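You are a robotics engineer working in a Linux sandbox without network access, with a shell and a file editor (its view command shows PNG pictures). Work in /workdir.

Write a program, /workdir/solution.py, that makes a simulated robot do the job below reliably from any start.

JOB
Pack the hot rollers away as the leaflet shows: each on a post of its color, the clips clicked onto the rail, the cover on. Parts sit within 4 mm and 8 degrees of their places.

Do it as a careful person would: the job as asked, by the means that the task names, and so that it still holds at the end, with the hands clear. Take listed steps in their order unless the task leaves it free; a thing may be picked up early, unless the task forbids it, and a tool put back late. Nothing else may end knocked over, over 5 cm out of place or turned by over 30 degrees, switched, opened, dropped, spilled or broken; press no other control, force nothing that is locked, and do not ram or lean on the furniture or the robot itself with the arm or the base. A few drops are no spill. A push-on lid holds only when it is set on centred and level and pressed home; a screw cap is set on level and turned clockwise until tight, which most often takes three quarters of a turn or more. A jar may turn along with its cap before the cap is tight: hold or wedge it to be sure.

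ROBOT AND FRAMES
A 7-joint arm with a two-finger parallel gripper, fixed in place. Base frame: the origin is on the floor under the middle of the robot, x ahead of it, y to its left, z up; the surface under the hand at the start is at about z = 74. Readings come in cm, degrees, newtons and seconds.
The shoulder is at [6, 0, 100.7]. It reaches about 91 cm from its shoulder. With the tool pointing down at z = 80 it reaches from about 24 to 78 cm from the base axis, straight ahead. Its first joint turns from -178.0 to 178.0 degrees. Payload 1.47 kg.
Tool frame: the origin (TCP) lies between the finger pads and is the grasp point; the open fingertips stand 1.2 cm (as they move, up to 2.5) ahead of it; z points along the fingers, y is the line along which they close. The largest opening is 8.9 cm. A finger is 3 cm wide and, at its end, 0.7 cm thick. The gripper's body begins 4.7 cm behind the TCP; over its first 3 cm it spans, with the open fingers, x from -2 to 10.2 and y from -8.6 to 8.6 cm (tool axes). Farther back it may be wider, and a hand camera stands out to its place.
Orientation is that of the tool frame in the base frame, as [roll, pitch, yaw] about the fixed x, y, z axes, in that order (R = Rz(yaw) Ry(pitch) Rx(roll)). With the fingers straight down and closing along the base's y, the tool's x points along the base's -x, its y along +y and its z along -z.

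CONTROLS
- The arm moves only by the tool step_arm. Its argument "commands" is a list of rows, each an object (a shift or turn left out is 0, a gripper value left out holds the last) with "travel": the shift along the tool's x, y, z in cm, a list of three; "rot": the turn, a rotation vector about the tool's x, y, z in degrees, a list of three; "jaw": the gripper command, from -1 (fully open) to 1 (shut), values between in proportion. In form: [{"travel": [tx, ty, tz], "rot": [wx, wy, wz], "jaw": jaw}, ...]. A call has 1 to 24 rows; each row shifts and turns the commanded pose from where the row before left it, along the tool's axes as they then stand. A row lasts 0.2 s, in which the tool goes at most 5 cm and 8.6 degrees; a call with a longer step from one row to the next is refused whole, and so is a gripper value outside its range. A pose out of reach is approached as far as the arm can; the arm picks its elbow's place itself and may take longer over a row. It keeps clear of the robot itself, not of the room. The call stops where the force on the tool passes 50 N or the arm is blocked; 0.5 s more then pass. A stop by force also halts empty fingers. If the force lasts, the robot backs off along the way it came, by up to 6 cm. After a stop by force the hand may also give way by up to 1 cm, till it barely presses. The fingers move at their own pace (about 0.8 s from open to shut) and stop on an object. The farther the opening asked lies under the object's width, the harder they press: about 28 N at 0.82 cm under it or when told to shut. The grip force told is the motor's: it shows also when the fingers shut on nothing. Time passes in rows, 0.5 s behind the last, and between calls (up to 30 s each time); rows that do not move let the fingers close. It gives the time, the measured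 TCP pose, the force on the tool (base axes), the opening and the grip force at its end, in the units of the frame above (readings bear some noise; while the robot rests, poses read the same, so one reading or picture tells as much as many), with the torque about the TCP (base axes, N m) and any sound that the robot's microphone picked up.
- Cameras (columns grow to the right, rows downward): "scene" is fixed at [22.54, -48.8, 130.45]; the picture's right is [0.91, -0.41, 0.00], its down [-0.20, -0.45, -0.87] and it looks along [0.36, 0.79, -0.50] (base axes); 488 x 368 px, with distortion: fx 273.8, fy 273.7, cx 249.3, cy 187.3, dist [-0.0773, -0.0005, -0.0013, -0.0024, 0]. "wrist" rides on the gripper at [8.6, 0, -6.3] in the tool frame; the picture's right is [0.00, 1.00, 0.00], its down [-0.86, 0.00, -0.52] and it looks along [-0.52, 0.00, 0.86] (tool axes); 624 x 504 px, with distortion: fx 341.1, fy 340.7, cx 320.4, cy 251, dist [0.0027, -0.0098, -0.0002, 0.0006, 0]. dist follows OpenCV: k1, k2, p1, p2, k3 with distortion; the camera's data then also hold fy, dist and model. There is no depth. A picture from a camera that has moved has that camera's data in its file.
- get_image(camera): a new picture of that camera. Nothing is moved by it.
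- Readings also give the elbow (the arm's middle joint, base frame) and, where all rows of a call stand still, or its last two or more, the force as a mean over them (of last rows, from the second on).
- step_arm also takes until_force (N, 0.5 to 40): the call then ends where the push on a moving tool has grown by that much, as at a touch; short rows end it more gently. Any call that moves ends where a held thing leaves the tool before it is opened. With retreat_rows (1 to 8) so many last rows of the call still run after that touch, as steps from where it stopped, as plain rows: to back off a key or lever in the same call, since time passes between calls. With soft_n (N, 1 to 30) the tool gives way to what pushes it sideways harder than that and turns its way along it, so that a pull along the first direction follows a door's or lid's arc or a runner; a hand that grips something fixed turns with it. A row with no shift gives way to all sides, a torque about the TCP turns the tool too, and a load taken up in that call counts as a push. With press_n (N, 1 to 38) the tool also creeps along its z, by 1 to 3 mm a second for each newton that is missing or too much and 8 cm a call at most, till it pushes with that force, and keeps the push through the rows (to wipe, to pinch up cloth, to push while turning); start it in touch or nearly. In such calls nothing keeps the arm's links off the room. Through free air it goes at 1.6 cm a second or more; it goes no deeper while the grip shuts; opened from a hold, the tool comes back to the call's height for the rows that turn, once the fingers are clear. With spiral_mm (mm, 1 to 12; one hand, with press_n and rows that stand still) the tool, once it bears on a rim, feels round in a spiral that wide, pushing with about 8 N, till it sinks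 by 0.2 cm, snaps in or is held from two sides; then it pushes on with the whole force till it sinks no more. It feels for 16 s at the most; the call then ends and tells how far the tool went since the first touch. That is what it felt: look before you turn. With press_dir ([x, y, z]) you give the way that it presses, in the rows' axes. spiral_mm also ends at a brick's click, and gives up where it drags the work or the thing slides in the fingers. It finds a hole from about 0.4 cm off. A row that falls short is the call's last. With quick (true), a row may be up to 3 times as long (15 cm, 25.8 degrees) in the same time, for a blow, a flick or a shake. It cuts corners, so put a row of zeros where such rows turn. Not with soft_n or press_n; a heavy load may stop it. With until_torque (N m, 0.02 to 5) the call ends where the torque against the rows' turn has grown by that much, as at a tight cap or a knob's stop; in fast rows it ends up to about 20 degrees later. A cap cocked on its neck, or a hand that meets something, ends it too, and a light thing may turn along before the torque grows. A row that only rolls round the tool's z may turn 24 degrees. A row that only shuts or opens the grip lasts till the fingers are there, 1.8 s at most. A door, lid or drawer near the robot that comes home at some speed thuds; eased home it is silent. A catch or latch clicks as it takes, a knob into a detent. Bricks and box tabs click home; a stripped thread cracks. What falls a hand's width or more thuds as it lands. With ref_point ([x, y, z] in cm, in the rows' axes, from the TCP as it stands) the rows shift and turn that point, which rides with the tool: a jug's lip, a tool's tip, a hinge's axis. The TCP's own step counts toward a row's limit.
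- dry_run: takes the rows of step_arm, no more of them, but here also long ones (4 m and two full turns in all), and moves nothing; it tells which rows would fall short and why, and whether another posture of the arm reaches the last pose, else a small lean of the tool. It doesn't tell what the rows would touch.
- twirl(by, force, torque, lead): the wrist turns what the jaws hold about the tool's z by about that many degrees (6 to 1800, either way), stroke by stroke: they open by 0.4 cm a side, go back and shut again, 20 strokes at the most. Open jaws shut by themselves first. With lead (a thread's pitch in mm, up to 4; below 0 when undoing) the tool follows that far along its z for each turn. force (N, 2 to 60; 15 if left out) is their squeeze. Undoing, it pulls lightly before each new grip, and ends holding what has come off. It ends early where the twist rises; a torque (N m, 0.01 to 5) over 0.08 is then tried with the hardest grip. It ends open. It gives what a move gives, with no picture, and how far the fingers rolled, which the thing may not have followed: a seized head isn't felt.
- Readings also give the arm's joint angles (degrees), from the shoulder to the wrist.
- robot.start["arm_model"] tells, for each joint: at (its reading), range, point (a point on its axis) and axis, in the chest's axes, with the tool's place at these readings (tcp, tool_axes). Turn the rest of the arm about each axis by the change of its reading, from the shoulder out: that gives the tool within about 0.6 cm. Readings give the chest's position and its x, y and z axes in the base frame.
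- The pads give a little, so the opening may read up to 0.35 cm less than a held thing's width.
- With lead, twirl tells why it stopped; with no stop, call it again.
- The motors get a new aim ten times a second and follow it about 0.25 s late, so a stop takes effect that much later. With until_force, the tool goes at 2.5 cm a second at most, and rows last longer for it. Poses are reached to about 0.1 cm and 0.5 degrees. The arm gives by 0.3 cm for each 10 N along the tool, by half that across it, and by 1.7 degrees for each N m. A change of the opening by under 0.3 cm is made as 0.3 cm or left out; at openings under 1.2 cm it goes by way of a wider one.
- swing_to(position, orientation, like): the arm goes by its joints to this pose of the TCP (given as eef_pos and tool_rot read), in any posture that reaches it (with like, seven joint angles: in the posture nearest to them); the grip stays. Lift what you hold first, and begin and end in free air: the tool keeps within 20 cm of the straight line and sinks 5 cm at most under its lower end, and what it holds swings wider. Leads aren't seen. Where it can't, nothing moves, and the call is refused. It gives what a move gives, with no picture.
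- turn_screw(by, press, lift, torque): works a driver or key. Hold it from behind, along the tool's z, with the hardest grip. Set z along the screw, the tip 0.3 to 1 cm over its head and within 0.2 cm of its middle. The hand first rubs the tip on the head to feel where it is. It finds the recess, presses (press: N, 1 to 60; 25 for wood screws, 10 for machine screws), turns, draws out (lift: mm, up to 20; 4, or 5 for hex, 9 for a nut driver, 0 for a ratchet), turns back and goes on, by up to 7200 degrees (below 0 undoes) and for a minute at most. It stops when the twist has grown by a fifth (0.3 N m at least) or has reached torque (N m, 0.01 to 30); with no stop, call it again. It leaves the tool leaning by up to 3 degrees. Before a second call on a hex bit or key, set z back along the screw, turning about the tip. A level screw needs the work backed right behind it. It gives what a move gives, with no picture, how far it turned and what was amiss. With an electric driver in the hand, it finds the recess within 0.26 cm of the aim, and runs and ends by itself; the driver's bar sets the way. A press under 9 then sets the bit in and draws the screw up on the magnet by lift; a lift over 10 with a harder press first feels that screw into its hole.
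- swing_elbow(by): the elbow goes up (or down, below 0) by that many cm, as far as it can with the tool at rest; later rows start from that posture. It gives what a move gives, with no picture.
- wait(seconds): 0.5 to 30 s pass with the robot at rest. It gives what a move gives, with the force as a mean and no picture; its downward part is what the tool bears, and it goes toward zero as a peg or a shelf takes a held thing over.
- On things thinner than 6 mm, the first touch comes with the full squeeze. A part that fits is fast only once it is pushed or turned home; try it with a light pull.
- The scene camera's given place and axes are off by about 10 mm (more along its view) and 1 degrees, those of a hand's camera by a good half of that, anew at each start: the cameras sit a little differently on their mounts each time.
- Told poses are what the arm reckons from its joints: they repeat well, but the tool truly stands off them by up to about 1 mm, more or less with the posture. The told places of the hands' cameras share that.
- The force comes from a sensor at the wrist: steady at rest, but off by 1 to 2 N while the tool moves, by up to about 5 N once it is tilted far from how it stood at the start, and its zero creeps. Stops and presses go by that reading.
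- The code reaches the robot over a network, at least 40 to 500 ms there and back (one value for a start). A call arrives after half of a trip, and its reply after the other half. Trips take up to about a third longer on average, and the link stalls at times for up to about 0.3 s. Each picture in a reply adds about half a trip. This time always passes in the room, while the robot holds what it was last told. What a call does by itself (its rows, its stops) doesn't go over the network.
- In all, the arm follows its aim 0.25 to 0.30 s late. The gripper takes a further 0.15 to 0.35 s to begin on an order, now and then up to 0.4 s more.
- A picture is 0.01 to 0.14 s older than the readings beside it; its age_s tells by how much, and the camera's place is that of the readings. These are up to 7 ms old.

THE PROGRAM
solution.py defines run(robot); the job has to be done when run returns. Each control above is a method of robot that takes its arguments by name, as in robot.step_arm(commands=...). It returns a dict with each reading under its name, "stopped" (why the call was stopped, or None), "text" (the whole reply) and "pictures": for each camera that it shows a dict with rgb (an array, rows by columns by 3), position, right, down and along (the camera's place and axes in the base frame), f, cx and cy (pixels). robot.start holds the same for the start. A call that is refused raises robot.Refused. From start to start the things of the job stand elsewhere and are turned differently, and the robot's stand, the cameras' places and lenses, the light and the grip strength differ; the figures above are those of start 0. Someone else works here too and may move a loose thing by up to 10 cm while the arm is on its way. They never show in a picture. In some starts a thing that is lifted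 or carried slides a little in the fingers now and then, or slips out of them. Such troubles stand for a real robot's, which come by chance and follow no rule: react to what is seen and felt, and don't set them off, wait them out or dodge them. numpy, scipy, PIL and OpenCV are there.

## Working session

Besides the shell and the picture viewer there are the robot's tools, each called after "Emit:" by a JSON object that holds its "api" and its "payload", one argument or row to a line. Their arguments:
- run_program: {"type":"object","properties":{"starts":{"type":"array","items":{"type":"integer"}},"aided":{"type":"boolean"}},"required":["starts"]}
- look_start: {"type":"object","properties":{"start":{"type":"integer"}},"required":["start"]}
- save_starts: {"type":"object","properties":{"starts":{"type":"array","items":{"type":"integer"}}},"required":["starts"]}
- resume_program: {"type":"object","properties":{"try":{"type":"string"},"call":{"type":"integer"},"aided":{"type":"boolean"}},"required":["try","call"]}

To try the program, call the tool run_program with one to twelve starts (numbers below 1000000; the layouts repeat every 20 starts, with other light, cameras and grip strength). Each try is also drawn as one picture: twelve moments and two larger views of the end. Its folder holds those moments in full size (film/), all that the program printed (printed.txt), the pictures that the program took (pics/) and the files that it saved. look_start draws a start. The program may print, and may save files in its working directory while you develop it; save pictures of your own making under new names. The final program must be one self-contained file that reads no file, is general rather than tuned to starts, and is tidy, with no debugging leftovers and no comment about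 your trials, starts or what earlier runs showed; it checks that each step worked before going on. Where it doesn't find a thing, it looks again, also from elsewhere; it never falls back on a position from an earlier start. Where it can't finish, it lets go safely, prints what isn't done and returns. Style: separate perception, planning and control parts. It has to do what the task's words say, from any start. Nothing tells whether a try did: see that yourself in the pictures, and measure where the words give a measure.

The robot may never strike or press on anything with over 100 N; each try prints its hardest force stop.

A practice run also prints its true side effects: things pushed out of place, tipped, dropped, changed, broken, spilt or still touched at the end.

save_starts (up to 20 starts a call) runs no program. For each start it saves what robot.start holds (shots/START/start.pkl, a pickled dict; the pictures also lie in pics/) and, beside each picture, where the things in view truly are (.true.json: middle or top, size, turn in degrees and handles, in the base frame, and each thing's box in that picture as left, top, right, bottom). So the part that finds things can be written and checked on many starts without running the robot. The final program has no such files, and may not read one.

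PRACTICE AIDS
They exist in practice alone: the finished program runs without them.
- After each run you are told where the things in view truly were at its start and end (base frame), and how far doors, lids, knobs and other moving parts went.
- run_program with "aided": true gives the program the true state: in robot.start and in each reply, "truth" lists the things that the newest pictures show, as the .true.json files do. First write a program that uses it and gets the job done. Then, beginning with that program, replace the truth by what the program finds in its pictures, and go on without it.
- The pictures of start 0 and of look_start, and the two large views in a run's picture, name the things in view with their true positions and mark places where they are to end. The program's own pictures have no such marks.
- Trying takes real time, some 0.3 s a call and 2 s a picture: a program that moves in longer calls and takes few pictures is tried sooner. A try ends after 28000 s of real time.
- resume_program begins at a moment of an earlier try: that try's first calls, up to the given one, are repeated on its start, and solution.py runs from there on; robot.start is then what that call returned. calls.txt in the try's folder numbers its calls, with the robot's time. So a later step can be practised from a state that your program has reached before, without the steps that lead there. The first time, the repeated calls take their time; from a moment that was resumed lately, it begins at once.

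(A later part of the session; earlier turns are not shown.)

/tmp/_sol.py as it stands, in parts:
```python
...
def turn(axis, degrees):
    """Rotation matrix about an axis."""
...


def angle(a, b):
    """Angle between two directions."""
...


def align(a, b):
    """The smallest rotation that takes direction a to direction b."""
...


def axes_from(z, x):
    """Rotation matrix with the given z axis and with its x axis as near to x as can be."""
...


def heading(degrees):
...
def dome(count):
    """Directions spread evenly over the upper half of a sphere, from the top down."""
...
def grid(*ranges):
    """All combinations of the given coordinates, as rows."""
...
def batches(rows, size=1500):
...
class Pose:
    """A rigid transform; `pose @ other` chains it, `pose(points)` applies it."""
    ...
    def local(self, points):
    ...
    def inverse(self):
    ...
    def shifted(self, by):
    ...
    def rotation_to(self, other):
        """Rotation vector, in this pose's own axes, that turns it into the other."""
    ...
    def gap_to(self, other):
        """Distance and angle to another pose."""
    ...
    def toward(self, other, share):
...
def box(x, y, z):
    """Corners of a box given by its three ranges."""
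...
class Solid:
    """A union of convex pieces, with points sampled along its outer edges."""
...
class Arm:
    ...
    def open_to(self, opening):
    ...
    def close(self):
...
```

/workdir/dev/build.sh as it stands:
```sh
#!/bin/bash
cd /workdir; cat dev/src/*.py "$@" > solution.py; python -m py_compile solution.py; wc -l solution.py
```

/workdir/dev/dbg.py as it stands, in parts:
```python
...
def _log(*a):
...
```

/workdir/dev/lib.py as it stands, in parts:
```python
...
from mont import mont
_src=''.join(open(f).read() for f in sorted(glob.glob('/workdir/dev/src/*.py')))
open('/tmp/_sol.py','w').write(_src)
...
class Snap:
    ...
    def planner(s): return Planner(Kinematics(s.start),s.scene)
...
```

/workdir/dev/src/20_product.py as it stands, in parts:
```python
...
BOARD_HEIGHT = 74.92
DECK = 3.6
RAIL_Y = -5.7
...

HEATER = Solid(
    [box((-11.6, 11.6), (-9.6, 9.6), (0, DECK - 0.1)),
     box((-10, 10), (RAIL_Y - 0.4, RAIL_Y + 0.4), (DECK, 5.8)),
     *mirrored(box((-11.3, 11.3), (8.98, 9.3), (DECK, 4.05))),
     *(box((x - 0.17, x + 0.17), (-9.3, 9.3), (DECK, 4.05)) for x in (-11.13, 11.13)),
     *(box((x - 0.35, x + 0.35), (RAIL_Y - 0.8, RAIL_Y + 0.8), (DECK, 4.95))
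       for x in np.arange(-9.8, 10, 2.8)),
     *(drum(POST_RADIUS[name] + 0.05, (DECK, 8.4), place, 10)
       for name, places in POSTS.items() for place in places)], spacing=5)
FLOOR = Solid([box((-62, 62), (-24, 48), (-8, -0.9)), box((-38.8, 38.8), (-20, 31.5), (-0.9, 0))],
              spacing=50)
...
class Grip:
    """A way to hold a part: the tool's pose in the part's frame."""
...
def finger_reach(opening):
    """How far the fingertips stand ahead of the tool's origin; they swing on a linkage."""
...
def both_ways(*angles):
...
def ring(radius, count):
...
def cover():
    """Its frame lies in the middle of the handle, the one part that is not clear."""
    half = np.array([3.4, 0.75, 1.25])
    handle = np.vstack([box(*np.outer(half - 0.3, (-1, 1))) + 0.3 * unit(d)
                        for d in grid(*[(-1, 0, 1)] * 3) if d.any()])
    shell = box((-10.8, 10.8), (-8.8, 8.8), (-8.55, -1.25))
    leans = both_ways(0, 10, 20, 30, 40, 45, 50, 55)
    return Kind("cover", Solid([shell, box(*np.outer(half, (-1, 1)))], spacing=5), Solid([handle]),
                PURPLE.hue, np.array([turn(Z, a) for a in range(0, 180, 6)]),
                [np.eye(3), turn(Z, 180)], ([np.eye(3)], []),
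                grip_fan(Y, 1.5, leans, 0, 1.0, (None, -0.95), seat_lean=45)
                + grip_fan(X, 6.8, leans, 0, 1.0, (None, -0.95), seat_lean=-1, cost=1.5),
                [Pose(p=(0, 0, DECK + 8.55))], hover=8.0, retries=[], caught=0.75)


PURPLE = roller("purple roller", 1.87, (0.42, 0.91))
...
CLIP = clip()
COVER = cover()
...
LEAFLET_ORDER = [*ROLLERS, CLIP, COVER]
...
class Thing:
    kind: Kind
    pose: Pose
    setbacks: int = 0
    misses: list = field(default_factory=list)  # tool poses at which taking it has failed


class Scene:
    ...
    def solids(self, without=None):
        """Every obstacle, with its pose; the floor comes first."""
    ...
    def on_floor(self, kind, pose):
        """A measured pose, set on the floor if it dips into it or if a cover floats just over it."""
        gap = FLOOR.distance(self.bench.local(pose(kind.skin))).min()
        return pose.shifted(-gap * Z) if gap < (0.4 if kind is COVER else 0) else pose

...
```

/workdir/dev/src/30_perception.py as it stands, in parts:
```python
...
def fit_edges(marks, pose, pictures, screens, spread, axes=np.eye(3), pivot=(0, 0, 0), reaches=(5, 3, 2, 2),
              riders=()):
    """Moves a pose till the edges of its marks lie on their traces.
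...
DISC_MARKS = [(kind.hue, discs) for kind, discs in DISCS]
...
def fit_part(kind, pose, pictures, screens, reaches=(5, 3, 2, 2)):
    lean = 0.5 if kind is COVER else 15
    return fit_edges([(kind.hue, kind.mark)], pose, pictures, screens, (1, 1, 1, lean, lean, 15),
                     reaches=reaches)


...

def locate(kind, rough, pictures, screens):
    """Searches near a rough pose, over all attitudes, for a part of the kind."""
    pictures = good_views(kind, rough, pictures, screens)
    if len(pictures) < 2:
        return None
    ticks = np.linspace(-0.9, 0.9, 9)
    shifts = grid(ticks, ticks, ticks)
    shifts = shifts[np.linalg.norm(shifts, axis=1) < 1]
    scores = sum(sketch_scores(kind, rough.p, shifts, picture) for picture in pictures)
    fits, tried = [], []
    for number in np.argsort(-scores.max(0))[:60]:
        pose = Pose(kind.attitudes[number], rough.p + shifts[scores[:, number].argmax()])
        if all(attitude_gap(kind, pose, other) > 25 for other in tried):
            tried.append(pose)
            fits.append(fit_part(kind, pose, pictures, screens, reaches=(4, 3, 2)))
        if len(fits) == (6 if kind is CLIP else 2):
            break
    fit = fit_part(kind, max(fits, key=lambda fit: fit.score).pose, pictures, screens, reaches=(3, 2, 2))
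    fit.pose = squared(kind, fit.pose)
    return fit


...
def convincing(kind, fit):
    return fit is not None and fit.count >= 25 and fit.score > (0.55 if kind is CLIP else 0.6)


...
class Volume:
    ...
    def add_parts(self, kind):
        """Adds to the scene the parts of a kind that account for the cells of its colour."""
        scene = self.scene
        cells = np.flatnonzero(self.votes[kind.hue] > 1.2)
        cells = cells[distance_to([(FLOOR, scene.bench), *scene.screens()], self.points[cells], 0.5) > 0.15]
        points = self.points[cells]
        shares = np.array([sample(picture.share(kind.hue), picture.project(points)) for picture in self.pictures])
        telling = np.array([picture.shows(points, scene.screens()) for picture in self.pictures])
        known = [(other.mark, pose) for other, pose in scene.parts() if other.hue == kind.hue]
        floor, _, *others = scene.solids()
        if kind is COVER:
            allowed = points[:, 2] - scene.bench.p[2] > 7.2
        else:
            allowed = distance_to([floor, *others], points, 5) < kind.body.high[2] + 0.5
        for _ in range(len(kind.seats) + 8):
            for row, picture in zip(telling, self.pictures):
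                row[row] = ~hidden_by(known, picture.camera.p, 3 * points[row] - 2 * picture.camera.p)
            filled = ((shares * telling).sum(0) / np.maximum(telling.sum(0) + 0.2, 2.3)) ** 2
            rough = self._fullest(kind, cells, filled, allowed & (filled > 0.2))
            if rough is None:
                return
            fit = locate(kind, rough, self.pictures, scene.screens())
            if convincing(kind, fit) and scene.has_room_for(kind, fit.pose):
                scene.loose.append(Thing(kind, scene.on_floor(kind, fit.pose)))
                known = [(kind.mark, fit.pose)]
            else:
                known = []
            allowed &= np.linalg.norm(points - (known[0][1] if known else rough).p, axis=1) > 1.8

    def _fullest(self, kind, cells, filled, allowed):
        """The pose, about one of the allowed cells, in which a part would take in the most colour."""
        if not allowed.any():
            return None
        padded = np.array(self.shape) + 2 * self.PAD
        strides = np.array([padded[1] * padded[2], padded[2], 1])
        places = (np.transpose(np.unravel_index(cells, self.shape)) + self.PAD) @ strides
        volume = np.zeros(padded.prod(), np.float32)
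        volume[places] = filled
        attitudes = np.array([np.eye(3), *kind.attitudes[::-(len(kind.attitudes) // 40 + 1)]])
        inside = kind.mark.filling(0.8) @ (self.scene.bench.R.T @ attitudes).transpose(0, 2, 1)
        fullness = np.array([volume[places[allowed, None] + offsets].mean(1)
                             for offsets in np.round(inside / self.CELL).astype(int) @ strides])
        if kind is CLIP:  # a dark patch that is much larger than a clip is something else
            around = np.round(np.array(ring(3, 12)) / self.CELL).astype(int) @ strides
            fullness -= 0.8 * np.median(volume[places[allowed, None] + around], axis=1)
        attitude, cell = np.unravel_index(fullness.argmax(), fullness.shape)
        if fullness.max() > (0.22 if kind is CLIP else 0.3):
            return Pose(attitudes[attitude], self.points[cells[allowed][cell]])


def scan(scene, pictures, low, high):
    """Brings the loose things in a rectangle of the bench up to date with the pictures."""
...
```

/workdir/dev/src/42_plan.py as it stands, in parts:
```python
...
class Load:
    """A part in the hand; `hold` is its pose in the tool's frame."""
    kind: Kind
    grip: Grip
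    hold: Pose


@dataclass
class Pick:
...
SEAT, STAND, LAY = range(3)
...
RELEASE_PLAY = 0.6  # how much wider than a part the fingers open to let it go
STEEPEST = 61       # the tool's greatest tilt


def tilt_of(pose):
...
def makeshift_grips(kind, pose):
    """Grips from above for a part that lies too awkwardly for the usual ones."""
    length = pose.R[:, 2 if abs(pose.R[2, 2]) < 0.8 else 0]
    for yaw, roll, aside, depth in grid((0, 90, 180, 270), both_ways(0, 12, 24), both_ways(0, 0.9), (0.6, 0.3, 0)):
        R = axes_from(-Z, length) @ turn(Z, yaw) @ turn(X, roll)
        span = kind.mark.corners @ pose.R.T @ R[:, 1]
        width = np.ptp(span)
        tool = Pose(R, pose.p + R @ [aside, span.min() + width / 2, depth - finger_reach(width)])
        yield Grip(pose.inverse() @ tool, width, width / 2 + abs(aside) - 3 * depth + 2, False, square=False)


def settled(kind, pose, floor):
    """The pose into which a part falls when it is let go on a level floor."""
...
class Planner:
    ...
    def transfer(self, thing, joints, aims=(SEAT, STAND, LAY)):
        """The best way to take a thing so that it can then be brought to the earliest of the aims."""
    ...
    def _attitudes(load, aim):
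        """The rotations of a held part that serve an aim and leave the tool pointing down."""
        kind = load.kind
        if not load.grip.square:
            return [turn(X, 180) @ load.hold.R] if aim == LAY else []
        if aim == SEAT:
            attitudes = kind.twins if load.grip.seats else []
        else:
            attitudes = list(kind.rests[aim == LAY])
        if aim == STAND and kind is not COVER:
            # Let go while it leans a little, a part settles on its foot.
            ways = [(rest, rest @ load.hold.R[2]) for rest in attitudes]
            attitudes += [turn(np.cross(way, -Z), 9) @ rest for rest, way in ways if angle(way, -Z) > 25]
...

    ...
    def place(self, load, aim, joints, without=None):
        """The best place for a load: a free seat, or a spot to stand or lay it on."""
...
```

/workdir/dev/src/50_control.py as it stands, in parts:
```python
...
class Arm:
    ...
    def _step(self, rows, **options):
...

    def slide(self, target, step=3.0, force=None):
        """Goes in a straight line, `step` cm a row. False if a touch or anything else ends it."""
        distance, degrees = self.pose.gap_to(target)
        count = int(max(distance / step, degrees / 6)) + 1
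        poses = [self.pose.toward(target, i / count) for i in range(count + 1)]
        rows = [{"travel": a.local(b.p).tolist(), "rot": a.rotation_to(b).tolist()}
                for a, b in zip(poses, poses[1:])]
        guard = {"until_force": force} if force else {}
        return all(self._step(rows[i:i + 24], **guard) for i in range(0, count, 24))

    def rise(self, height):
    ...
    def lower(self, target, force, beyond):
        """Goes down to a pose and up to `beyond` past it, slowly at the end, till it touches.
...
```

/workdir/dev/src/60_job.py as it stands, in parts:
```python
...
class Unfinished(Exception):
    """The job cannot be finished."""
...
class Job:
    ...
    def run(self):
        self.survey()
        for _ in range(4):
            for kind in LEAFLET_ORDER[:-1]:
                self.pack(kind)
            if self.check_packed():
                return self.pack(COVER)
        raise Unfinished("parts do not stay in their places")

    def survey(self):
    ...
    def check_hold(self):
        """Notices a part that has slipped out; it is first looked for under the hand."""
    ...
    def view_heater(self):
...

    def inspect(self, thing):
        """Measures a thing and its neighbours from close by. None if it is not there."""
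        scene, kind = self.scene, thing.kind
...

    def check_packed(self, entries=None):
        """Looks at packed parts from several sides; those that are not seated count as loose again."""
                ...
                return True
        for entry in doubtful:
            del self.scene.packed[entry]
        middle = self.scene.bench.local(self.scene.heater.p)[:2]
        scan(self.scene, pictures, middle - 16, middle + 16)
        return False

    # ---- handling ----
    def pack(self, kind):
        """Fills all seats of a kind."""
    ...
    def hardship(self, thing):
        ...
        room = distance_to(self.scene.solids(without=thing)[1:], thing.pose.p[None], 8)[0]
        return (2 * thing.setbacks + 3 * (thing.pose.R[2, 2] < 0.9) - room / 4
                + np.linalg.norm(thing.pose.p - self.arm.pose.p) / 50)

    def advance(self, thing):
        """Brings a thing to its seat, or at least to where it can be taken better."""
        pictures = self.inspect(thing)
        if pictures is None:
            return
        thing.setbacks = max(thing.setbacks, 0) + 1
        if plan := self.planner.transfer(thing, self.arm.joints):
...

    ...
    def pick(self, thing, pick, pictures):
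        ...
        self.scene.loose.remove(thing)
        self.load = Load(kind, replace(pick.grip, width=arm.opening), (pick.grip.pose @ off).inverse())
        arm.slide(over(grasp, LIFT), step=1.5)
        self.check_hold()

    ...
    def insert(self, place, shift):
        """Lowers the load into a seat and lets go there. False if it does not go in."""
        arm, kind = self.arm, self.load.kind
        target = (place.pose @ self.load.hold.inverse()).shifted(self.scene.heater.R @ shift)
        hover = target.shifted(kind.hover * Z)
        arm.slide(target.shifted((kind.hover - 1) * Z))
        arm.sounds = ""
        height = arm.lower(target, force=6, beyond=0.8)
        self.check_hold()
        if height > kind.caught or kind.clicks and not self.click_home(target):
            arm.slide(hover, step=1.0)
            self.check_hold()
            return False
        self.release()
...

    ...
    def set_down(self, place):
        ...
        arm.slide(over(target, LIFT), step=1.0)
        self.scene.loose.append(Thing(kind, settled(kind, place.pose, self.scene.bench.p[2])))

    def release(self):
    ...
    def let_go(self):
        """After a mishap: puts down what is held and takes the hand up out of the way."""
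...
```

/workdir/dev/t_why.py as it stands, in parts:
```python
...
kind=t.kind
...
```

View /tmp/ph.png

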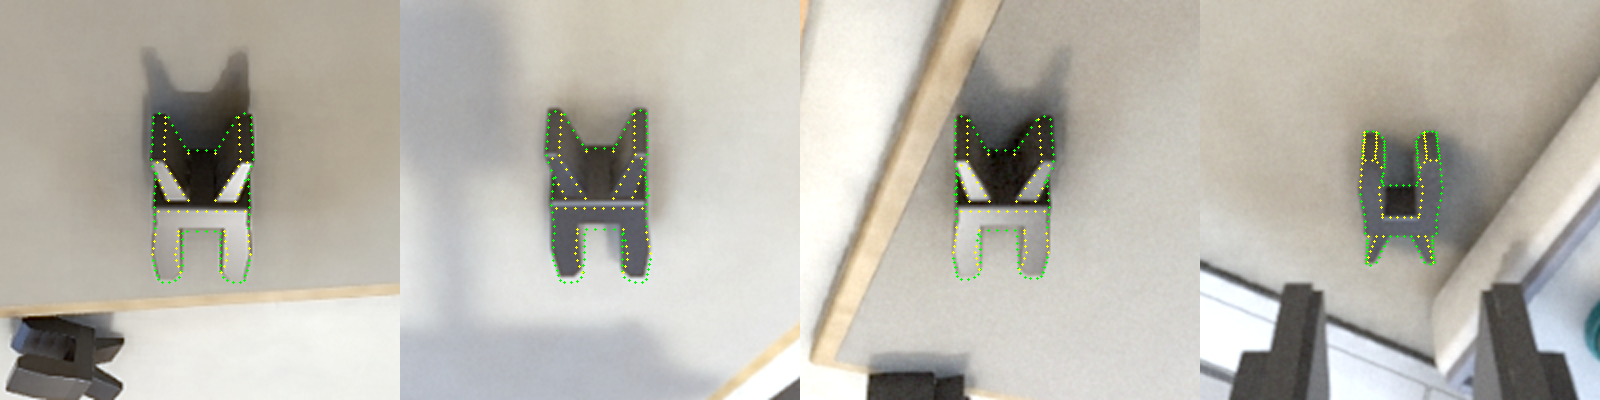

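```bash
cd /workdir; cp -r dev/src /tmp/src_013; python3 - <<'E'
def sub(p,*pairs):
    p='dev/src/'+p; s=open(p).read()
    for a,b in pairs:
        assert s.count(a)==1,(p,a,s.count(a))
        s=s.replace(a,b)
    open(p,'w').write(s)
sub('20_product.py',
("""HEATER = Solid(
    [box((-11.6, 11.6), (-9.6, 9.6), (0, DECK - 0.1)),
     box((-10, 10), (RAIL_Y - 0.4, RAIL_Y + 0.4), (DECK, 5.8)),
""","""RAIL = Solid([box((-10, 10), (RAIL_Y - 0.4, RAIL_Y + 0.4), (DECK, 5.8)),
              *(box((x - 0.35, x + 0.35), (RAIL_Y - 0.8, RAIL_Y + 0.8), (DECK, 4.95))
                for x in np.arange(-9.8, 10, 2.8))], spacing=5)
HEATER = Solid(
    [box((-11.6, 11.6), (-9.6, 9.6), (0, DECK - 0.1)), *RAIL.pieces,
"""),
("""     *(box((x - 0.35, x + 0.35), (RAIL_Y - 0.8, RAIL_Y + 0.8), (DECK, 4.95))
       for x in np.arange(-9.8, 10, 2.8)),
     *(drum""","""     *(drum"""),
("""    setbacks: int = 0
""","""    setbacks: int = 0
    moves: int = 0  # how often it has been set down
"""))
sub('30_perception.py',
("""    return fit is not None and fit.count >= 25 and fit.score > (0.55 if kind is CLIP else 0.6)
""","""    \"\"\"Shadows and dark corners can pass for a bit of a clip, so the less is seen the better it must fit.\"\"\"
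    return fit is not None and fit.count >= 25 and fit.score > (0.46 + 45 / fit.count if kind is CLIP else 0.6)
"""),
("""        floor, _, *others = scene.solids()
        if kind is COVER:
""","""        known += [(RAIL, scene.heater)] * (kind is CLIP)
        floor, _, *others = scene.solids()
        if kind is COVER:
"""),
("""def locate(kind, rough, pictures, screens):
    \"\"\"Searches near a rough pose, over all attitudes, for a part of the kind.\"\"\"
""","""def locate(kind, rough, pictures, screens):
    \"\"\"Searches at and near a rough pose, over all attitudes, for a part of the kind.\"\"\"
"""),
("""    fits, tried = [], []
""","""    fits, tried = [fit_part(kind, rough, pictures, screens, reaches=(4, 3, 2))], []
"""),
("""        if len(fits) == (6 if kind is CLIP else 2):""","""        if len(tried) == (6 if kind is CLIP else 2):"""))
sub('42_plan.py',
("""    hold: Pose

""","""    hold: Pose
    moves: int = 0

"""),
("""    for yaw, roll, aside, depth in grid((0, 90, 180, 270), both_ways(0, 12, 24), both_ways(0, 0.9), (0.6, 0.3, 0)):
        R = axes_from(-Z, length) @ turn(Z, yaw) @ turn(X, roll)
        span = kind.mark.corners @ pose.R.T @ R[:, 1]
        width = np.ptp(span)
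        tool = Pose(R, pose.p + R @ [aside, span.min() + width / 2, depth - finger_reach(width)])
        yield Grip(pose.inverse() @ tool, width, width / 2 + abs(aside) - 3 * depth + 2, False, square=False)
""","""    for yaw, roll, pitch in grid((0, 90, 180, 270), both_ways(0, 12, 24), MAKESHIFT_PITCHES):
        R = axes_from(-Z, length) @ turn(Z, yaw) @ turn(X, roll) @ turn(Y, pitch)
        span = kind.mark.corners @ pose.R.T @ R[:, 1]
        width = np.ptp(span)
        for aside, depth in grid(both_ways(0, 0.9), (0.6, 0.3, 0, -0.3)):
            tool = Pose(R, pose.p + R @ [aside, span.min() + width / 2, depth - finger_reach(width)])
            yield Grip(pose.inverse() @ tool, width, width / 2 + abs(aside) - 3 * depth + 2, False, square=False)
"""),
("""STEEPEST = 61       # the tool's greatest tilt
""","""STEEPEST = 61       # the tool's greatest tilt
MAKESHIFT_PITCHES = both_ways(0, 15, 30, 45)
"""),
("""            return [turn(X, 180) @ load.hold.R] if aim == LAY else []
""","""            return [turn(X, 180) @ turn(Y, pitch) @ load.hold.R for pitch in MAKESHIFT_PITCHES if aim == LAY]
"""))
sub('50_control.py',
("""    def slide(self, target, step=3.0, force=None):
        \"\"\"Goes in a straight line, `step` cm a row. False if a touch or anything else ends it.\"\"\"
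        distance, degrees = self.pose.gap_to(target)
        count = int(max(distance / step, degrees / 6)) + 1
        poses = [self.pose.toward(target, i / count) for i in range(count + 1)]
        rows = [{"travel": a.local(b.p).tolist(), "rot": a.rotation_to(b).tolist()}
                for a, b in zip(poses, poses[1:])]
        guard = {"until_force": force} if force else {}
        return all(self._step(rows[i:i + 24], **guard) for i in range(0, count, 24))
""","""    def trace(self, poses, force=None):
        \"\"\"Goes through the poses, one a row. False if a touch or anything else ends it.\"\"\"
        rows = [{"travel": a.local(b.p).tolist(), "rot": a.rotation_to(b).tolist()}
                for a, b in zip([self.pose, *poses], poses)]
        guard = {"until_force": force} if force else {}
        return all(self._step(batch, **guard) for batch in batches(rows, 24))

    def slide(self, target, step=3.0, force=None):
        \"\"\"Goes in a straight line, `step` cm a row.\"\"\"
        distance, degrees = self.pose.gap_to(target)
        count = int(max(distance / step, degrees / 6)) + 1
        return self.trace([self.pose.toward(target, (i + 1) / count) for i in range(count)], force)

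    def jiggle(self, middle, radius):
        \"\"\"Circles twice round a pose, so that a load which bears lightly on a rim drops inside it.\"\"\"
        self.trace([middle.shifted(radius * min(i / 8, (24 - i) / 3, 1) * heading(34 * i)) for i in range(1, 25)],
                   force=15)
"""))
sub('60_job.py',
("""        height = arm.lower(target, force=6, beyond=0.8)
        self.check_hold()
""","""        height = arm.lower(target, force=6, beyond=0.8)
        if kind is COVER and 0.12 < height < kind.caught:
            arm.jiggle(target.shifted((height - 0.2) * Z), radius=0.35)
            height = arm.lower(target, force=6, beyond=0.8)
        self.check_hold()
"""),
("""        return (2 * thing.setbacks + 3 * (thing.pose.R[2, 2] < 0.9) - room / 4
                + np.linalg.norm(thing.pose.p - self.arm.pose.p) / 50)
""","""        return (2 * thing.setbacks + 3 * max(0, thing.moves - 2) + 3 * (thing.pose.R[2, 2] < 0.9) - room / 4
                + np.linalg.norm(thing.pose.p - self.arm.pose.p) / 50)
"""),
("""(pick.grip.pose @ off).inverse())
""","""(pick.grip.pose @ off).inverse(), thing.moves)
"""),
("""        arm, kind = self.arm, self.load.kind
        target = place.pose @ self.load.hold.inverse()
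        arm.lower(target, force=4, beyond=0.6)
""","""        arm, kind, moves = self.arm, self.load.kind, self.load.moves + 1
        target = place.pose @ self.load.hold.inverse()
        arm.lower(target, force=4, beyond=0.6)
"""),
("""settled(kind, place.pose, self.scene.bench.p[2])))
""","""settled(kind, place.pose, self.scene.bench.p[2]), moves=moves))
"""),
("""        for entry in doubtful:
            del self.scene.packed[entry]
        middle = self.scene.bench.local(self.scene.heater.p)[:2]
        scan(self.scene, pictures, middle - 16, middle + 16)
        return False
""","""        for entry in doubtful:
            del self.scene.packed[entry]
        self.scan_heater(pictures)
        return False
"""),
("""    def inspect(self, thing):
""","""    def scan_heater(self, pictures):
        \"\"\"Brings the loose things on and beside the heater up to date.\"\"\"
        middle = self.scene.bench.local(self.scene.heater.p)[:2]
        scan(self.scene, pictures, middle - 16, middle + 16)

    def inspect(self, thing):
"""),
("""        pictures = self.inspect(thing)
        if pictures is None:
            return
""","""        if thing.moves > 2:
            self.scan_heater(self.view_heater())
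        pictures = thing in self.scene.loose and self.inspect(thing)
        if not pictures:
            return
"""))
E
cat > dev/t_tr.py <<'E'
exec(open('/workdir/dev/lib.py').read())
for a in sys.argv[1:]:
    s=Snap(*a.split(':')); pl=s.planner(); t=s.scene.loose[s.d['thing']]; t0=time.time()
    r=pl.transfer(t,s.joints)
    print(a,'%.1fs'%(time.time()-t0),r and ('aim',r[1],'w',round(r[0].grip.width,2),'sq',r[0].grip.square,'tilt',round(tilt_of(r[0].hover.pose)),'open',r[0].opening,'cost',r[0].cost,'tip',t.pose.local((t.pose@r[0].offset)((0,0,finger_reach(r[0].grip.width)))),r[0].offset.R.T.round(2).tolist()))
    if r:
        p=pl.place(Load(t.kind,r[0].grip,r[0].grip.pose.inverse()),r[1],r[0].hover.joints,t); print('   place',p.pose.p,p.pose.R[2],tilt_of(p.hover.pose))
E
python3 dev/t_tr.py 013_start24:r131; python3 dev/t_why.py 013_start24 r131; python3 dev/t_scan.py 013_start33:r039 013_start20:r002 013_start21:r002 013_start24:r002 013_start25:r002 013_start29:r002 013_start31:r002 013_start33:r002 013_start23:r002 | grep -v '^     \['
```

```text
013_start24:r131 1.3s ('aim', 2, 'w', np.float64(2.65), 'sq', False, 'tilt', 12, 'open', np.float64(3.250887432310139), 'cost', np.float64(5.509481917380898), 'tip', array([ 0.27, -0.12,  0.06]), [[0.2, -0.02, -0.98], [-0.28, -0.96, -0.04], [-0.94, 0.28, -0.19]])
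   place [41.84 36.65 76.39] [ 0.94 -0.28  0.19] 0.00016534578174364924
clip [59.43 54.83 75.32] bench [40.39  5.71  0.41]
[[ 0.21  0.39 -0.9 ]
 [-0.01  0.92  0.39]
 [ 0.98 -0.08  0.2 ]] shoulder [  6.    -0.   100.71] 76.56110812983336
usual 448 down 90 reach 0
make 1680 down 1680 reach 469
[ 0.51  0.53  0.9  32.1   3.59 90.55  1.  ]
[ 0.51  0.53  0.9  32.1   3.59 90.55  1.  ]
[ 0.44  0.71  0.74 15.    3.84 79.03  1.  ]
[ 0.44  0.71  0.78 15.    3.84 79.03  1.  ]
[ 0.35  0.32  0.9  46.24  3.59 90.45  1.  ]
[ 0.26  0.51  0.77 30.    3.84 80.18  1.  ]
[ 0.26  0.51  0.76 30.    3.84 80.18  1.  ]
[ 0.26  0.28  0.9  32.1   3.59 90.55  1.  ]
[ 0.26  0.28  0.89 32.1   3.59 90.55  1.  ]
[ 0.23  0.27  0.9  19.12  3.59 90.62  1.  ]
[ 0.2   0.48  0.73 15.    3.84 79.03  1.  ]
[ 0.2   0.48  0.76 15.    3.84 79.03  1.  ]
      rough clip [48.51 49.6  75.77] tilt89 err[ 7.01  4.1  -0.03] T90 -> (np.float64(0.48), 267, 'clip [49.73 49.86 75.55] tilt119 err[ 8.23  4.36 -0.25] T90')
      rough clip [48.52 36.6  75.77] tilt89 err[ 8.42  1.6  -0.03] T90 -> (np.float64(0.55), 219, 'clip [49.87 35.89 75.39] tilt85 err[ 9.77  0.89 -0.41] T90')
      rough clip [48.52 42.6  75.77] tilt89 err[ 7.02 -2.9  -0.03] T90 -> (np.float64(0.49), 276, 'clip [49.62 42.16 75.69] tilt107 err[ 8.12 -3.34 -0.11] T90')
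      rough clip [48.53 34.6  75.77] tilt89 err[ 8.43 -0.4  -0.03] T90 -> (np.float64(0.46), 321, 'clip [49.1  34.93 76.22] tilt130 err[ 9.   -0.07  0.42] T90')
013_start33:r039 5.7s [0, 0, 0, 7, 1]
    [0.0, 0.0, 0.0, 0.0, 0.0, 0.0, 0.0, 0.0]
[ 0.01 -0.1   0.69] [-0.14  0.1  -0.14] [54.07 36.06 74.92]
      rough pink r [53.07 37.56 79.27] tilt82 err[-0.03 19.76  1.27] T0 -> (np.float64(0.57), 155, 'pink r [53.34 36.44 78.52] tilt89 err[ 0.24 18.64  0.52] T0')
      rough clip [65.55 42.6  81.27] tilt106 err[28.05 12.5   5.47] T90 -> (np.float64(0.49), 501, 'clip [65.98 41.66 81.07] tilt84 err[28.48 11.56  5.27] T90')
      rough clip [35.58 32.99 75.77] tilt90 err[ 2.28 -0.31  0.17] T119 -> (np.float64(0.53), 423, 'clip [34.   33.01 75.5 ] tilt138 err[ 0.7  -0.29 -0.1 ] T119')
013_start20:r002 12.9s [2, 2, 3, 7, 1]
    [0.94, 0.97, 0.96, 0.94, 0.88, 0.98, 0.99, 0.99, 0.77, 0.84, 0.82, 0.84, 0.81, 0.73, 0.79]
[-0.01  0.15 -0.28] [ 0.2  -0.43 -0.04] [58.98 31.17 74.91]
      rough pink r [58.48 30.67 79.76] tilt90 err[ 3.38 18.07  1.76] T0 -> (np.float64(0.55), 191, 'pink r [58.32 31.47 78.55] tilt82 err[ 3.22 18.87  0.55] T0')
      rough pink r [58.47 32.67 79.76] tilt80 err[ 3.37 20.07  1.76] T0 -> (np.float64(0.52), 201, 'pink r [58.29 31.57 78.53] tilt83 err[ 3.19 18.97  0.53] T0')
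      rough clip [44.05 17.6  76.76] tilt60 err[ 0.75 -1.3   0.96] T90 -> (np.float64(0.46), 632, 'clip [43.93 18.89 76.64] tilt103 err[ 0.63 -0.01  0.84] T90')
      rough clip [69.97 32.73 76.26] tilt90 err[26.27  4.53  0.46] T90 -> (np.float64(0.5), 209, 'clip [69.52 32.96 75.81] tilt41 err[25.82  4.76  0.01] T90')
013_start21:r002 14.5s [2, 2, 3, 7, 1]
    [0.96, 0.96, 0.96, 0.9, 0.91, 0.99, 0.99, 0.98, 0.77, 0.76, 0.76, 0.75, 0.82, 0.7, 0.77]
[ 0.57  0.91 -0.  ] [-0.35  0.35  0.5 ] [19.06 49.05 74.91]
      rough clip [79.05 52.15 75.76] tilt89 err[19.65 -2.65  0.46] T78 -> (np.float64(0.48), 355, 'clip [80.94 50.38 74.94] tilt110 err[21.54 -4.42 -0.36] T78')
      rough clip [79.05 54.15 75.76] tilt89 err[19.65 -0.65  0.46] T78 -> (np.float64(0.53), 371, 'clip [81.23 54.23 74.68] tilt90 err[21.83 -0.57 -0.62] T78')
      rough clip [79.04 59.65 75.76] tilt89 err[19.64  4.85  0.46] T78 -> (np.float64(0.52), 378, 'clip [80.82 60.3  74.99] tilt95 err[21.42  5.5  -0.31] T78')
      rough clip [80.05 55.65 75.26] tilt89 err[20.65  0.85 -0.04] T78 -> (np.float64(0.52), 379, 'clip [81.36 55.7  74.6 ] tilt89 err[21.96  0.9  -0.7 ] T78')
      rough clip [79.05 50.15 75.76] tilt89 err[19.65 -4.65  0.46] T78 -> (np.float64(0.52), 359, 'clip [80.9  50.56 74.92] tilt97 err[21.5  -4.24 -0.38] T78')
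013_start24:r002 12.3s [2, 2, 3, 7, 1]
    [0.96, 0.97, 0.97, 0.95, 0.96, 0.99, 0.93, 0.99, 0.73, 0.84, 0.77, 0.75, 0.75, 0.74, 0.74]
[ 0.86 -0.67 -0.53] [-0.15  0.04  0.12] [18.9  49.03 74.91]
      rough clip [10.47 28.51 77.76] tilt60 err[-13.53  -4.19   1.96] T90 -> (np.float64(0.64), 211, 'clip [10.62 25.41 75.37] tilt50 err[-13.38  -7.29  -0.43] T90')
      rough clip [ 8.97 27.   76.26] tilt60 err[-15.03  -5.7    0.46] T90 -> (np.float64(0.6), 218, 'clip [ 9.61 24.91 73.58] tilt88 err[-14.39  -7.79  -2.22] T90')
013_start25:r002 14.3s [2, 2, 3, 7, 1]
    [0.96, 0.97, 0.97, 0.97, 0.95, 0.98, 0.99, 0.99, 0.85, 0.77, 0.77, 0.76, 0.82, 0.82, 0.75]
[-0.09  0.04  0.27] [-0.24  0.37 -0.34] [19.03 49.05 74.93]
013_start29:r002 16.5s [2, 2, 3, 7, 1]
    [0.95, 0.93, 0.97, 0.94, 0.94, 0.98, 0.97, 0.99, 0.77, 0.79, 0.72, 0.78, 0.81, 0.74, 0.7]
[-0.03  0.26  0.15] [ 0.42 -0.27 -0.2 ] [26.87 56.7  74.91]
      rough pink r [25.1  57.05 79.26] tilt88 err[-19.9   16.15   1.26] T0 -> (np.float64(0.58), 130, 'pink r [26.01 56.54 78.25] tilt88 err[-18.99  15.64   0.25] T0')
      rough pink r [26.52 55.63 79.26] tilt88 err[-18.48  14.73   1.26] T0 -> (np.float64(0.56), 171, 'pink r [26.15 56.45 78.44] tilt88 err[-18.85  15.55   0.44] T0')
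      rough pink r [21.56 60.57 79.26] tilt88 err[-23.44  19.67   1.26] T0 -> (np.float64(0.56), 173, 'pink r [22.6  59.98 78.51] tilt88 err[-22.4   19.08   0.51] T0')
      rough clip [40.3  58.85 76.76] tilt147 err[-6.3  13.85  0.96] T90 -> (np.float64(0.49), 228, 'clip [39.05 58.82 77.96] tilt92 err[-7.55 13.82  2.16] T90')
013_start31:r002 16.5s [2, 2, 3, 7, 1]
    [0.88, 0.95, 0.94, 0.93, 0.94, 0.99, 0.98, 0.99, 0.79, 0.54, 0.76, 0.78, 0.76, 0.81, 0.81]
[-0.66  0.11 -0.22] [-0.15 -0.06  0.25] [59.02 41.08 74.92]
      rough clip [69.56  7.59 75.77] tilt90 err[-2.24 -8.21 -0.03] T90 -> (np.float64(0.46), 290, 'clip [69.92  8.31 75.01] tilt59 err[-1.88 -7.49 -0.79] T90')
013_start33:r002 16.6s [2, 2, 3, 7, 1]
    [0.99, 0.96, 0.96, 0.92, 0.9, 0.98, 0.98, 0.98, 0.77, 0.82, 0.69, 0.73, 0.78, 0.83, 0.71]
[-0.66 -0.11 -0.77] [ 0.22 -0.48 -0.13] [54.1  46.   74.92]
013_start23:r002 15.2s [2, 2, 3, 7, 1]
    [0.95, 0.93, 0.95, 0.96, 0.96, 0.99, 0.99, 0.98, 0.76, 0.72, 0.72, 0.72, 0.8, 0.75, 0.73]
```

```bash
cd /workdir; cat > dev/sub.py <<'E'
def sub(p,*pairs):
    p='/workdir/dev/src/'+p; s=open(p).read()
    for a,b in pairs:
        assert s.count(a)==1,(p,a,s.count(a))
        s=s.replace(a,b)
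    open(p,'w').write(s)
E
python3 - <<'E'
exec(open('dev/sub.py').read())
sub('20_product.py',
("""                PURPLE.hue, np.array([turn(Z, a) for a in range(0, 180, 6)]),
""","""                PURPLE.hue, np.array([align(Z, up) @ turn(Z, a) for up in dome(80)[:15] for a in range(0, 180, 9)]),
"""))
sub('30_perception.py',
("""    lean = 0.5 if kind is COVER else 15
    return fit_edges([(kind.hue, kind.mark)], pose, pictures, screens, (1, 1, 1, lean, lean, 15),
                     reaches=reaches)
""","""    \"\"\"A part's pose from a near guess. The cover is taken to be level unless it clearly is not.\"\"\"
    def attempt(start, lean):
        return fit_edges([(kind.hue, kind.mark)], start, pictures, screens, (1, 1, 1, lean, lean, 15),
                         reaches=reaches)

    fit = attempt(pose, 15)
    if kind is COVER:
        level = attempt(Pose(axes_from(Z, fit.pose.R[:, 0]), fit.pose.p), 0.5)
        return level if level.score > fit.score - 0.1 and angle(fit.pose.R[:, 2], Z) < 9 else fit
    return fit
"""),
("if kind is CLIP else 0.6)","if kind is CLIP else 0.66)"),
("""        known += [(RAIL, scene.heater)] * (kind is CLIP)
""","""        known += [(solid, scene.heater) for hue, solid in [(CLIP.hue, RAIL), *DISC_MARKS] if hue == kind.hue]
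"""),
("""        attitudes = np.array([np.eye(3), *kind.attitudes[::-(len(kind.attitudes) // 40 + 1)]])
""","""        attitudes = np.array([np.eye(3), *kind.attitudes[::-(len(kind.attitudes) // 45 + 1)]])
"""))
sub('60_job.py',
("""        self.survey()
        for _ in range(4):
            for kind in LEAFLET_ORDER[:-1]:
                self.pack(kind)
            if self.check_packed():
                return self.pack(COVER)
        raise Unfinished("parts do not stay in their places")
""","""        self.persist(self.survey)
        for _ in range(4):
            for kind in LEAFLET_ORDER[:-1]:
                self.pack(kind)
            if self.persist(self.check_packed):
                return self.pack(COVER)
        raise Unfinished("parts do not stay in their places")

    def persist(self, step):
        for _ in range(2):
            try:
                return step()
            except Mishap as mishap:
                print(f"{mishap}; looking again")
                self.let_go()
        return step()
"""))
E
python3 dev/t_scan.py 013_start20:r002 013_start21:r002 013_start24:r002 013_start25:r002 013_start29:r002 013_start31:r002 013_start33:r002 013_start23:r002 | grep -v -e 'rough clip' | cut -c1-130
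cat > dev/cover_only.py <<'E'

def _cover_only(self):
    self.survey()
    rng = np.random.RandomState(int(abs(self.scene.heater.p[0] * 1000)))
    _S['rng'] = rng
    for round_ in range(6):
        self.pack(COVER)
        _log('ROUND DONE', round_)
        if self.arm.clock > 620: break
        pose = self.scene.heater @ self.scene.packed.pop((COVER, 0))
        self.scene.loose.append(Thing(COVER, pose))
        _S['drop'] = round_ == 2
Job.run = _cover_only
_insert = Job.insert
def _off_insert(self, place, shift):
    rng = _S['rng']
    if _S.pop('drop', False):
        off = rng.uniform(5, 11) * heading(rng.uniform(160, 380))
        _log('DROP', off)
        self.arm.slide(self.arm.pose.shifted(self.scene.heater.R @ off))
        self.arm.slide(self.arm.pose.shifted(-2 * Z))
        self.arm.open_to(4); self.arm.close(); self.check_hold()
    shift = shift + rng.uniform(0, 0.15) * heading(rng.rand() * 360)
    return _insert(self, place, shift)
Job.insert = _off_insert
E
dev/build.sh dev/dbg.py dev/cover_only.py
```

```text
[ 0.01 -0.1   0.69] [-0.14  0.1  -0.14] [54.07 36.06 74.92]
013_start20:r002 15.5s [2, 2, 3, 7, 1]
    [0.94, 0.97, 0.96, 0.94, 0.88, 0.98, 0.99, 0.99, 0.84, 0.84, 0.82, 0.81, 0.59, 0.79, 0.77]
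     [-0.03 -0.01  0.03] T0 [0.03 0.05 0.03] T0 [0.03 0.09 0.03] T0 [0.01 0.08 0.03] T0 [0.03 0.02 0.17] T90 [0.01 0.1  0.02] T0 [
[-0.01  0.15 -0.28] [ 0.2  -0.43 -0.04] [58.98 31.17 74.91]
      rough cover [71.06  1.47 79.11] tilt30 err[ 13.66 -62.33  -0.69] T0 -> (np.float64(0.49), 313, 'cover [70.96  0.7  79.68] ti
      rough cover [46.26  9.42 79.24] tilt34 err[-11.14 -54.38  -0.56] T0 -> (np.float64(0.49), 314, 'cover [46.01  9.58 79.09] ti
      rough cover [41.62 12.53 79.2 ] tilt33 err[-15.78 -51.27  -0.6 ] T0 -> (np.float64(0.55), 280, 'cover [45.69  9.45 78.98] ti
013_start21:r002 14.3s [2, 2, 3, 7, 1]
    [0.96, 0.96, 0.96, 0.9, 0.91, 0.99, 0.99, 0.98, 0.76, 0.82, 0.76, 0.7, 0.75, 0.77, 0.77]
     [-0.18  0.06  0.03] T0 [-0.03  0.18  0.01] T0 [-0.04  0.25  0.01] T0 [-0.05  0.18  0.01] T0 [-0.01  0.23  0.01] T0 [-0.03  0.
[ 0.57  0.91 -0.  ] [-0.35  0.35  0.5 ] [19.06 49.05 74.91]
013_start24:r002 11.3s [2, 2, 3, 7, 1]
    [0.96, 0.97, 0.97, 0.95, 0.96, 0.98, 0.99, 0.93, 0.75, 0.77, 0.84, 0.75, 0.74, 0.73, 0.74]
     [0.22 0.03 0.06] T0 [ 0.11 -0.08  0.07] T90 [ 0.04 -0.05  0.02] T0 [ 0.07 -0.02  0.02] T0 [ 0.05 -0.08  0.02] T0 [ 0.06 -0.  
[ 0.86 -0.67 -0.53] [-0.15  0.04  0.12] [18.9  49.03 74.91]
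      rough cover [52.84 51.38 79.11] tilt30 err[64.04  7.18 -0.69] T0 -> (np.float64(0.51), 255, 'cover [51.5  51.77 79.21] tilt4
      rough cover [50.43 55.07 79.21] tilt33 err[61.63 10.87 -0.59] T0 -> (np.float64(0.45), 253, 'cover [50.24 54.99 79.81] tilt4
      rough cover [56.05 55.61 79.16] tilt32 err[67.25 11.41 -0.64] T0 -> (np.float64(0.46), 257, 'cover [51.25 54.47 78.69] tilt4
013_start25:r002 12.4s [2, 2, 3, 7, 1]
    [0.96, 0.97, 0.97, 0.97, 0.95, 0.98, 0.99, 0.99, 0.85, 0.77, 0.77, 0.82, 0.76, 0.82, 0.75]
     [-0.05 -0.05  0.07] T0 [-0.14 -0.05  0.01] T0 [-0.18 -0.03  0.02] T0 [-0.05  0.03  0.06] T0 [-0.12  0.01  0.02] T0 [-0.13 -0.
[-0.09  0.04  0.27] [-0.24  0.37 -0.34] [19.03 49.05 74.93]
013_start29:r002 12.4s [2, 2, 3, 7, 1]
    [0.95, 0.93, 0.97, 0.94, 0.94, 0.98, 0.97, 0.99, 0.79, 0.76, 0.72, 0.78, 0.81, 0.74, 0.7]
     [ 0.06 -0.02  0.04] T0 [ 0.02 -0.01  0.04] T0 [0.05 0.01 0.03] T0 [0.04 0.   0.03] T0 [ 0.03 -0.02  0.06] T0 [ 0.04 -0.01  0.
[-0.03  0.26  0.15] [ 0.42 -0.27 -0.2 ] [26.87 56.7  74.91]
      rough cover [ 1.66 71.22 79.71] tilt13 err[-1.14 -0.88 -0.09] T0 -> (np.float64(0.51), 209, 'cover [ 3.86 70.27 80.56] tilt2
      rough cover [ 1.15 68.37 79.25] tilt34 err[-1.65 -3.73 -0.55] T0 -> (np.float64(0.47), 250, 'cover [ 1.01 70.6  79.11] tilt2
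013_start31:r002 12.5s [2, 2, 3, 7, 0]
    [0.95, 0.94, 0.93, 0.94, 0.99, 0.98, 0.99, 0.79, 0.74, 0.78, 0.75, 0.76, 0.81, 0.78]
     [-0.04  0.09  0.02] T0 [-0.02  0.05  0.02] T0 [0.   0.06 0.02] T0 [-0.04  0.08  0.02] T0 [-0.03  0.04  0.02] T0 [-0.07  0.14 
[-0.66  0.11 -0.22] [-0.15 -0.06  0.25] [59.02 41.08 74.92]
      rough cover [70.    8.33 79.12] tilt30 err[ 14.9  -62.87  -0.68] T0 -> (np.float64(0.57), 240, 'cover [68.72  7.27 80.35] ti
      rough cover [68.06  8.04 78.98] tilt26 err[ 12.96 -63.16  -0.82] T0 -> (np.float64(0.61), 235, 'cover [69.56  6.57 80.77] ti
013_start33:r002 12.8s [2, 2, 3, 7, 1]
    [0.99, 0.96, 0.96, 0.92, 0.9, 0.98, 0.98, 0.98, 0.82, 0.77, 0.73, 0.69, 0.78, 0.83, 0.71]
     [-0.01  0.    0.02] T0 [-0.06  0.09  0.02] T0 [-0.09  0.11  0.02] T0 [-0.03  0.1   0.04] T0 [-0.02  0.13  0.04] T0 [-0.08  0.
[-0.66 -0.11 -0.77] [ 0.22 -0.48 -0.13] [54.1  46.   74.92]
      rough cover [46.83  9.94 79.16] tilt32 err[  4.83 -60.66  -0.64] T0 -> (np.float64(0.45), 336, 'cover [47.    9.69 78.99] ti
013_start23:r002 12.9s [2, 2, 3, 7, 1]
    [0.95, 0.93, 0.95, 0.96, 0.95, 0.99, 0.99, 0.98, 0.76, 0.72, 0.68, 0.75, 0.8, 0.72, 0.73]
     [ 0.06 -0.1   0.04] T0 [0.09 0.02 0.05] T0 [ 0.06 -0.02  0.02] T0 [ 0.05 -0.    0.02] T0 [ 0.04 -0.01  0.18] T90 [ 0.02 -0.03
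2002 solution.py
```

```bash
cd /workdir; python3 - <<'E'
exec(open('dev/sub.py').read())
sub('20_product.py',
("""np.array([align(Z, up) @ turn(Z, a) for up in dome(80)[:15] for a in range(0, 180, 9)]),
""","""np.array([turn(Z, a) for a in range(0, 180, 6)]),
"""))
sub('30_perception.py',
("""The cover is taken to be level unless it clearly is not.""","""The cover stands level unless it has fallen onto the heater."""),
("""    fit = attempt(pose, 15)
    if kind is COVER:
        level = attempt(Pose(axes_from(Z, fit.pose.R[:, 0]), fit.pose.p), 0.5)
        return level if level.score > fit.score - 0.1 and angle(fit.pose.R[:, 2], Z) < 9 else fit
    return fit
""","""    if kind is not COVER:
        return attempt(pose, 15)
    fit = attempt(Pose(axes_from(Z, pose.R[:, 0]), pose.p), 0.5)
    if pose.p[2] < BOARD_HEIGHT + 9.6 or fit.score > 0.8:
        return fit
    axes = ring(1, 6) if angle(pose.R[:, 2], Z) < 4 else []
    starts = [pose, *(Pose(turn(axis, 20) @ pose.R, pose.p) for axis in axes)]
    leaning = max((attempt(start, 15) for start in starts), key=lambda fit: fit.score)
    return leaning if leaning.score > fit.score + 0.1 else fit
"""),
("// 45 + 1","// 40 + 1"))
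sub('20_product.py',
("""        gap = FLOOR.distance""","""        gap = FLOOR.distance"""))
E
python3 dev/t_scan.py  013_start21:r002 013_start25:r002 013_start31:r002 013_start33:r002 | grep -v -e 'rough clip' | cut -c1-130;dev/build.sh dev/dbg.py dev/cover_only.py
```

```text
[-0.01  0.15 -0.28] [ 0.2  -0.43 -0.04] [58.98 31.17 74.91]
013_start21:r002 13.3s [2, 2, 3, 7, 1]
    [0.96, 0.96, 0.96, 0.9, 0.91, 0.99, 0.99, 0.98, 0.77, 0.76, 0.76, 0.75, 0.82, 0.7, 0.77]
     [-0.18  0.06  0.03] T0 [-0.03  0.18  0.01] T0 [-0.04  0.25  0.01] T0 [-0.05  0.18  0.01] T0 [-0.01  0.23  0.01] T0 [-0.03  0.
[ 0.86 -0.67 -0.53] [-0.15  0.04  0.12] [18.9  49.03 74.91]
013_start25:r002 11.1s [2, 2, 3, 7, 1]
    [0.96, 0.97, 0.97, 0.97, 0.95, 0.98, 0.99, 0.99, 0.85, 0.77, 0.77, 0.76, 0.82, 0.82, 0.75]
     [-0.05 -0.05  0.07] T0 [-0.14 -0.05  0.01] T0 [-0.18 -0.03  0.02] T0 [-0.05  0.03  0.06] T0 [-0.12  0.01  0.02] T0 [-0.13 -0.
[-0.03  0.26  0.15] [ 0.42 -0.27 -0.2 ] [26.87 56.7  74.91]
013_start31:r002 11.9s [2, 2, 3, 7, 1]
    [0.88, 0.95, 0.94, 0.93, 0.94, 0.99, 0.98, 0.99, 0.79, 0.54, 0.76, 0.78, 0.76, 0.81, 0.81]
     [-0.01  0.04  0.04] T0 [-0.04  0.09  0.02] T0 [-0.02  0.05  0.02] T0 [0.   0.06 0.02] T0 [-0.04  0.08  0.02] T0 [-0.03  0.04 
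[-0.66  0.11 -0.22] [-0.15 -0.06  0.25] [59.02 41.08 74.92]
013_start33:r002 12.0s [2, 2, 3, 7, 1]
    [0.99, 0.96, 0.96, 0.92, 0.9, 0.98, 0.98, 0.98, 0.77, 0.82, 0.69, 0.73, 0.78, 0.83, 0.71]
     [-0.01  0.    0.02] T0 [-0.06  0.09  0.02] T0 [-0.09  0.11  0.02] T0 [-0.03  0.1   0.04] T0 [-0.02  0.13  0.04] T0 [-0.08  0.
2006 solution.py
```

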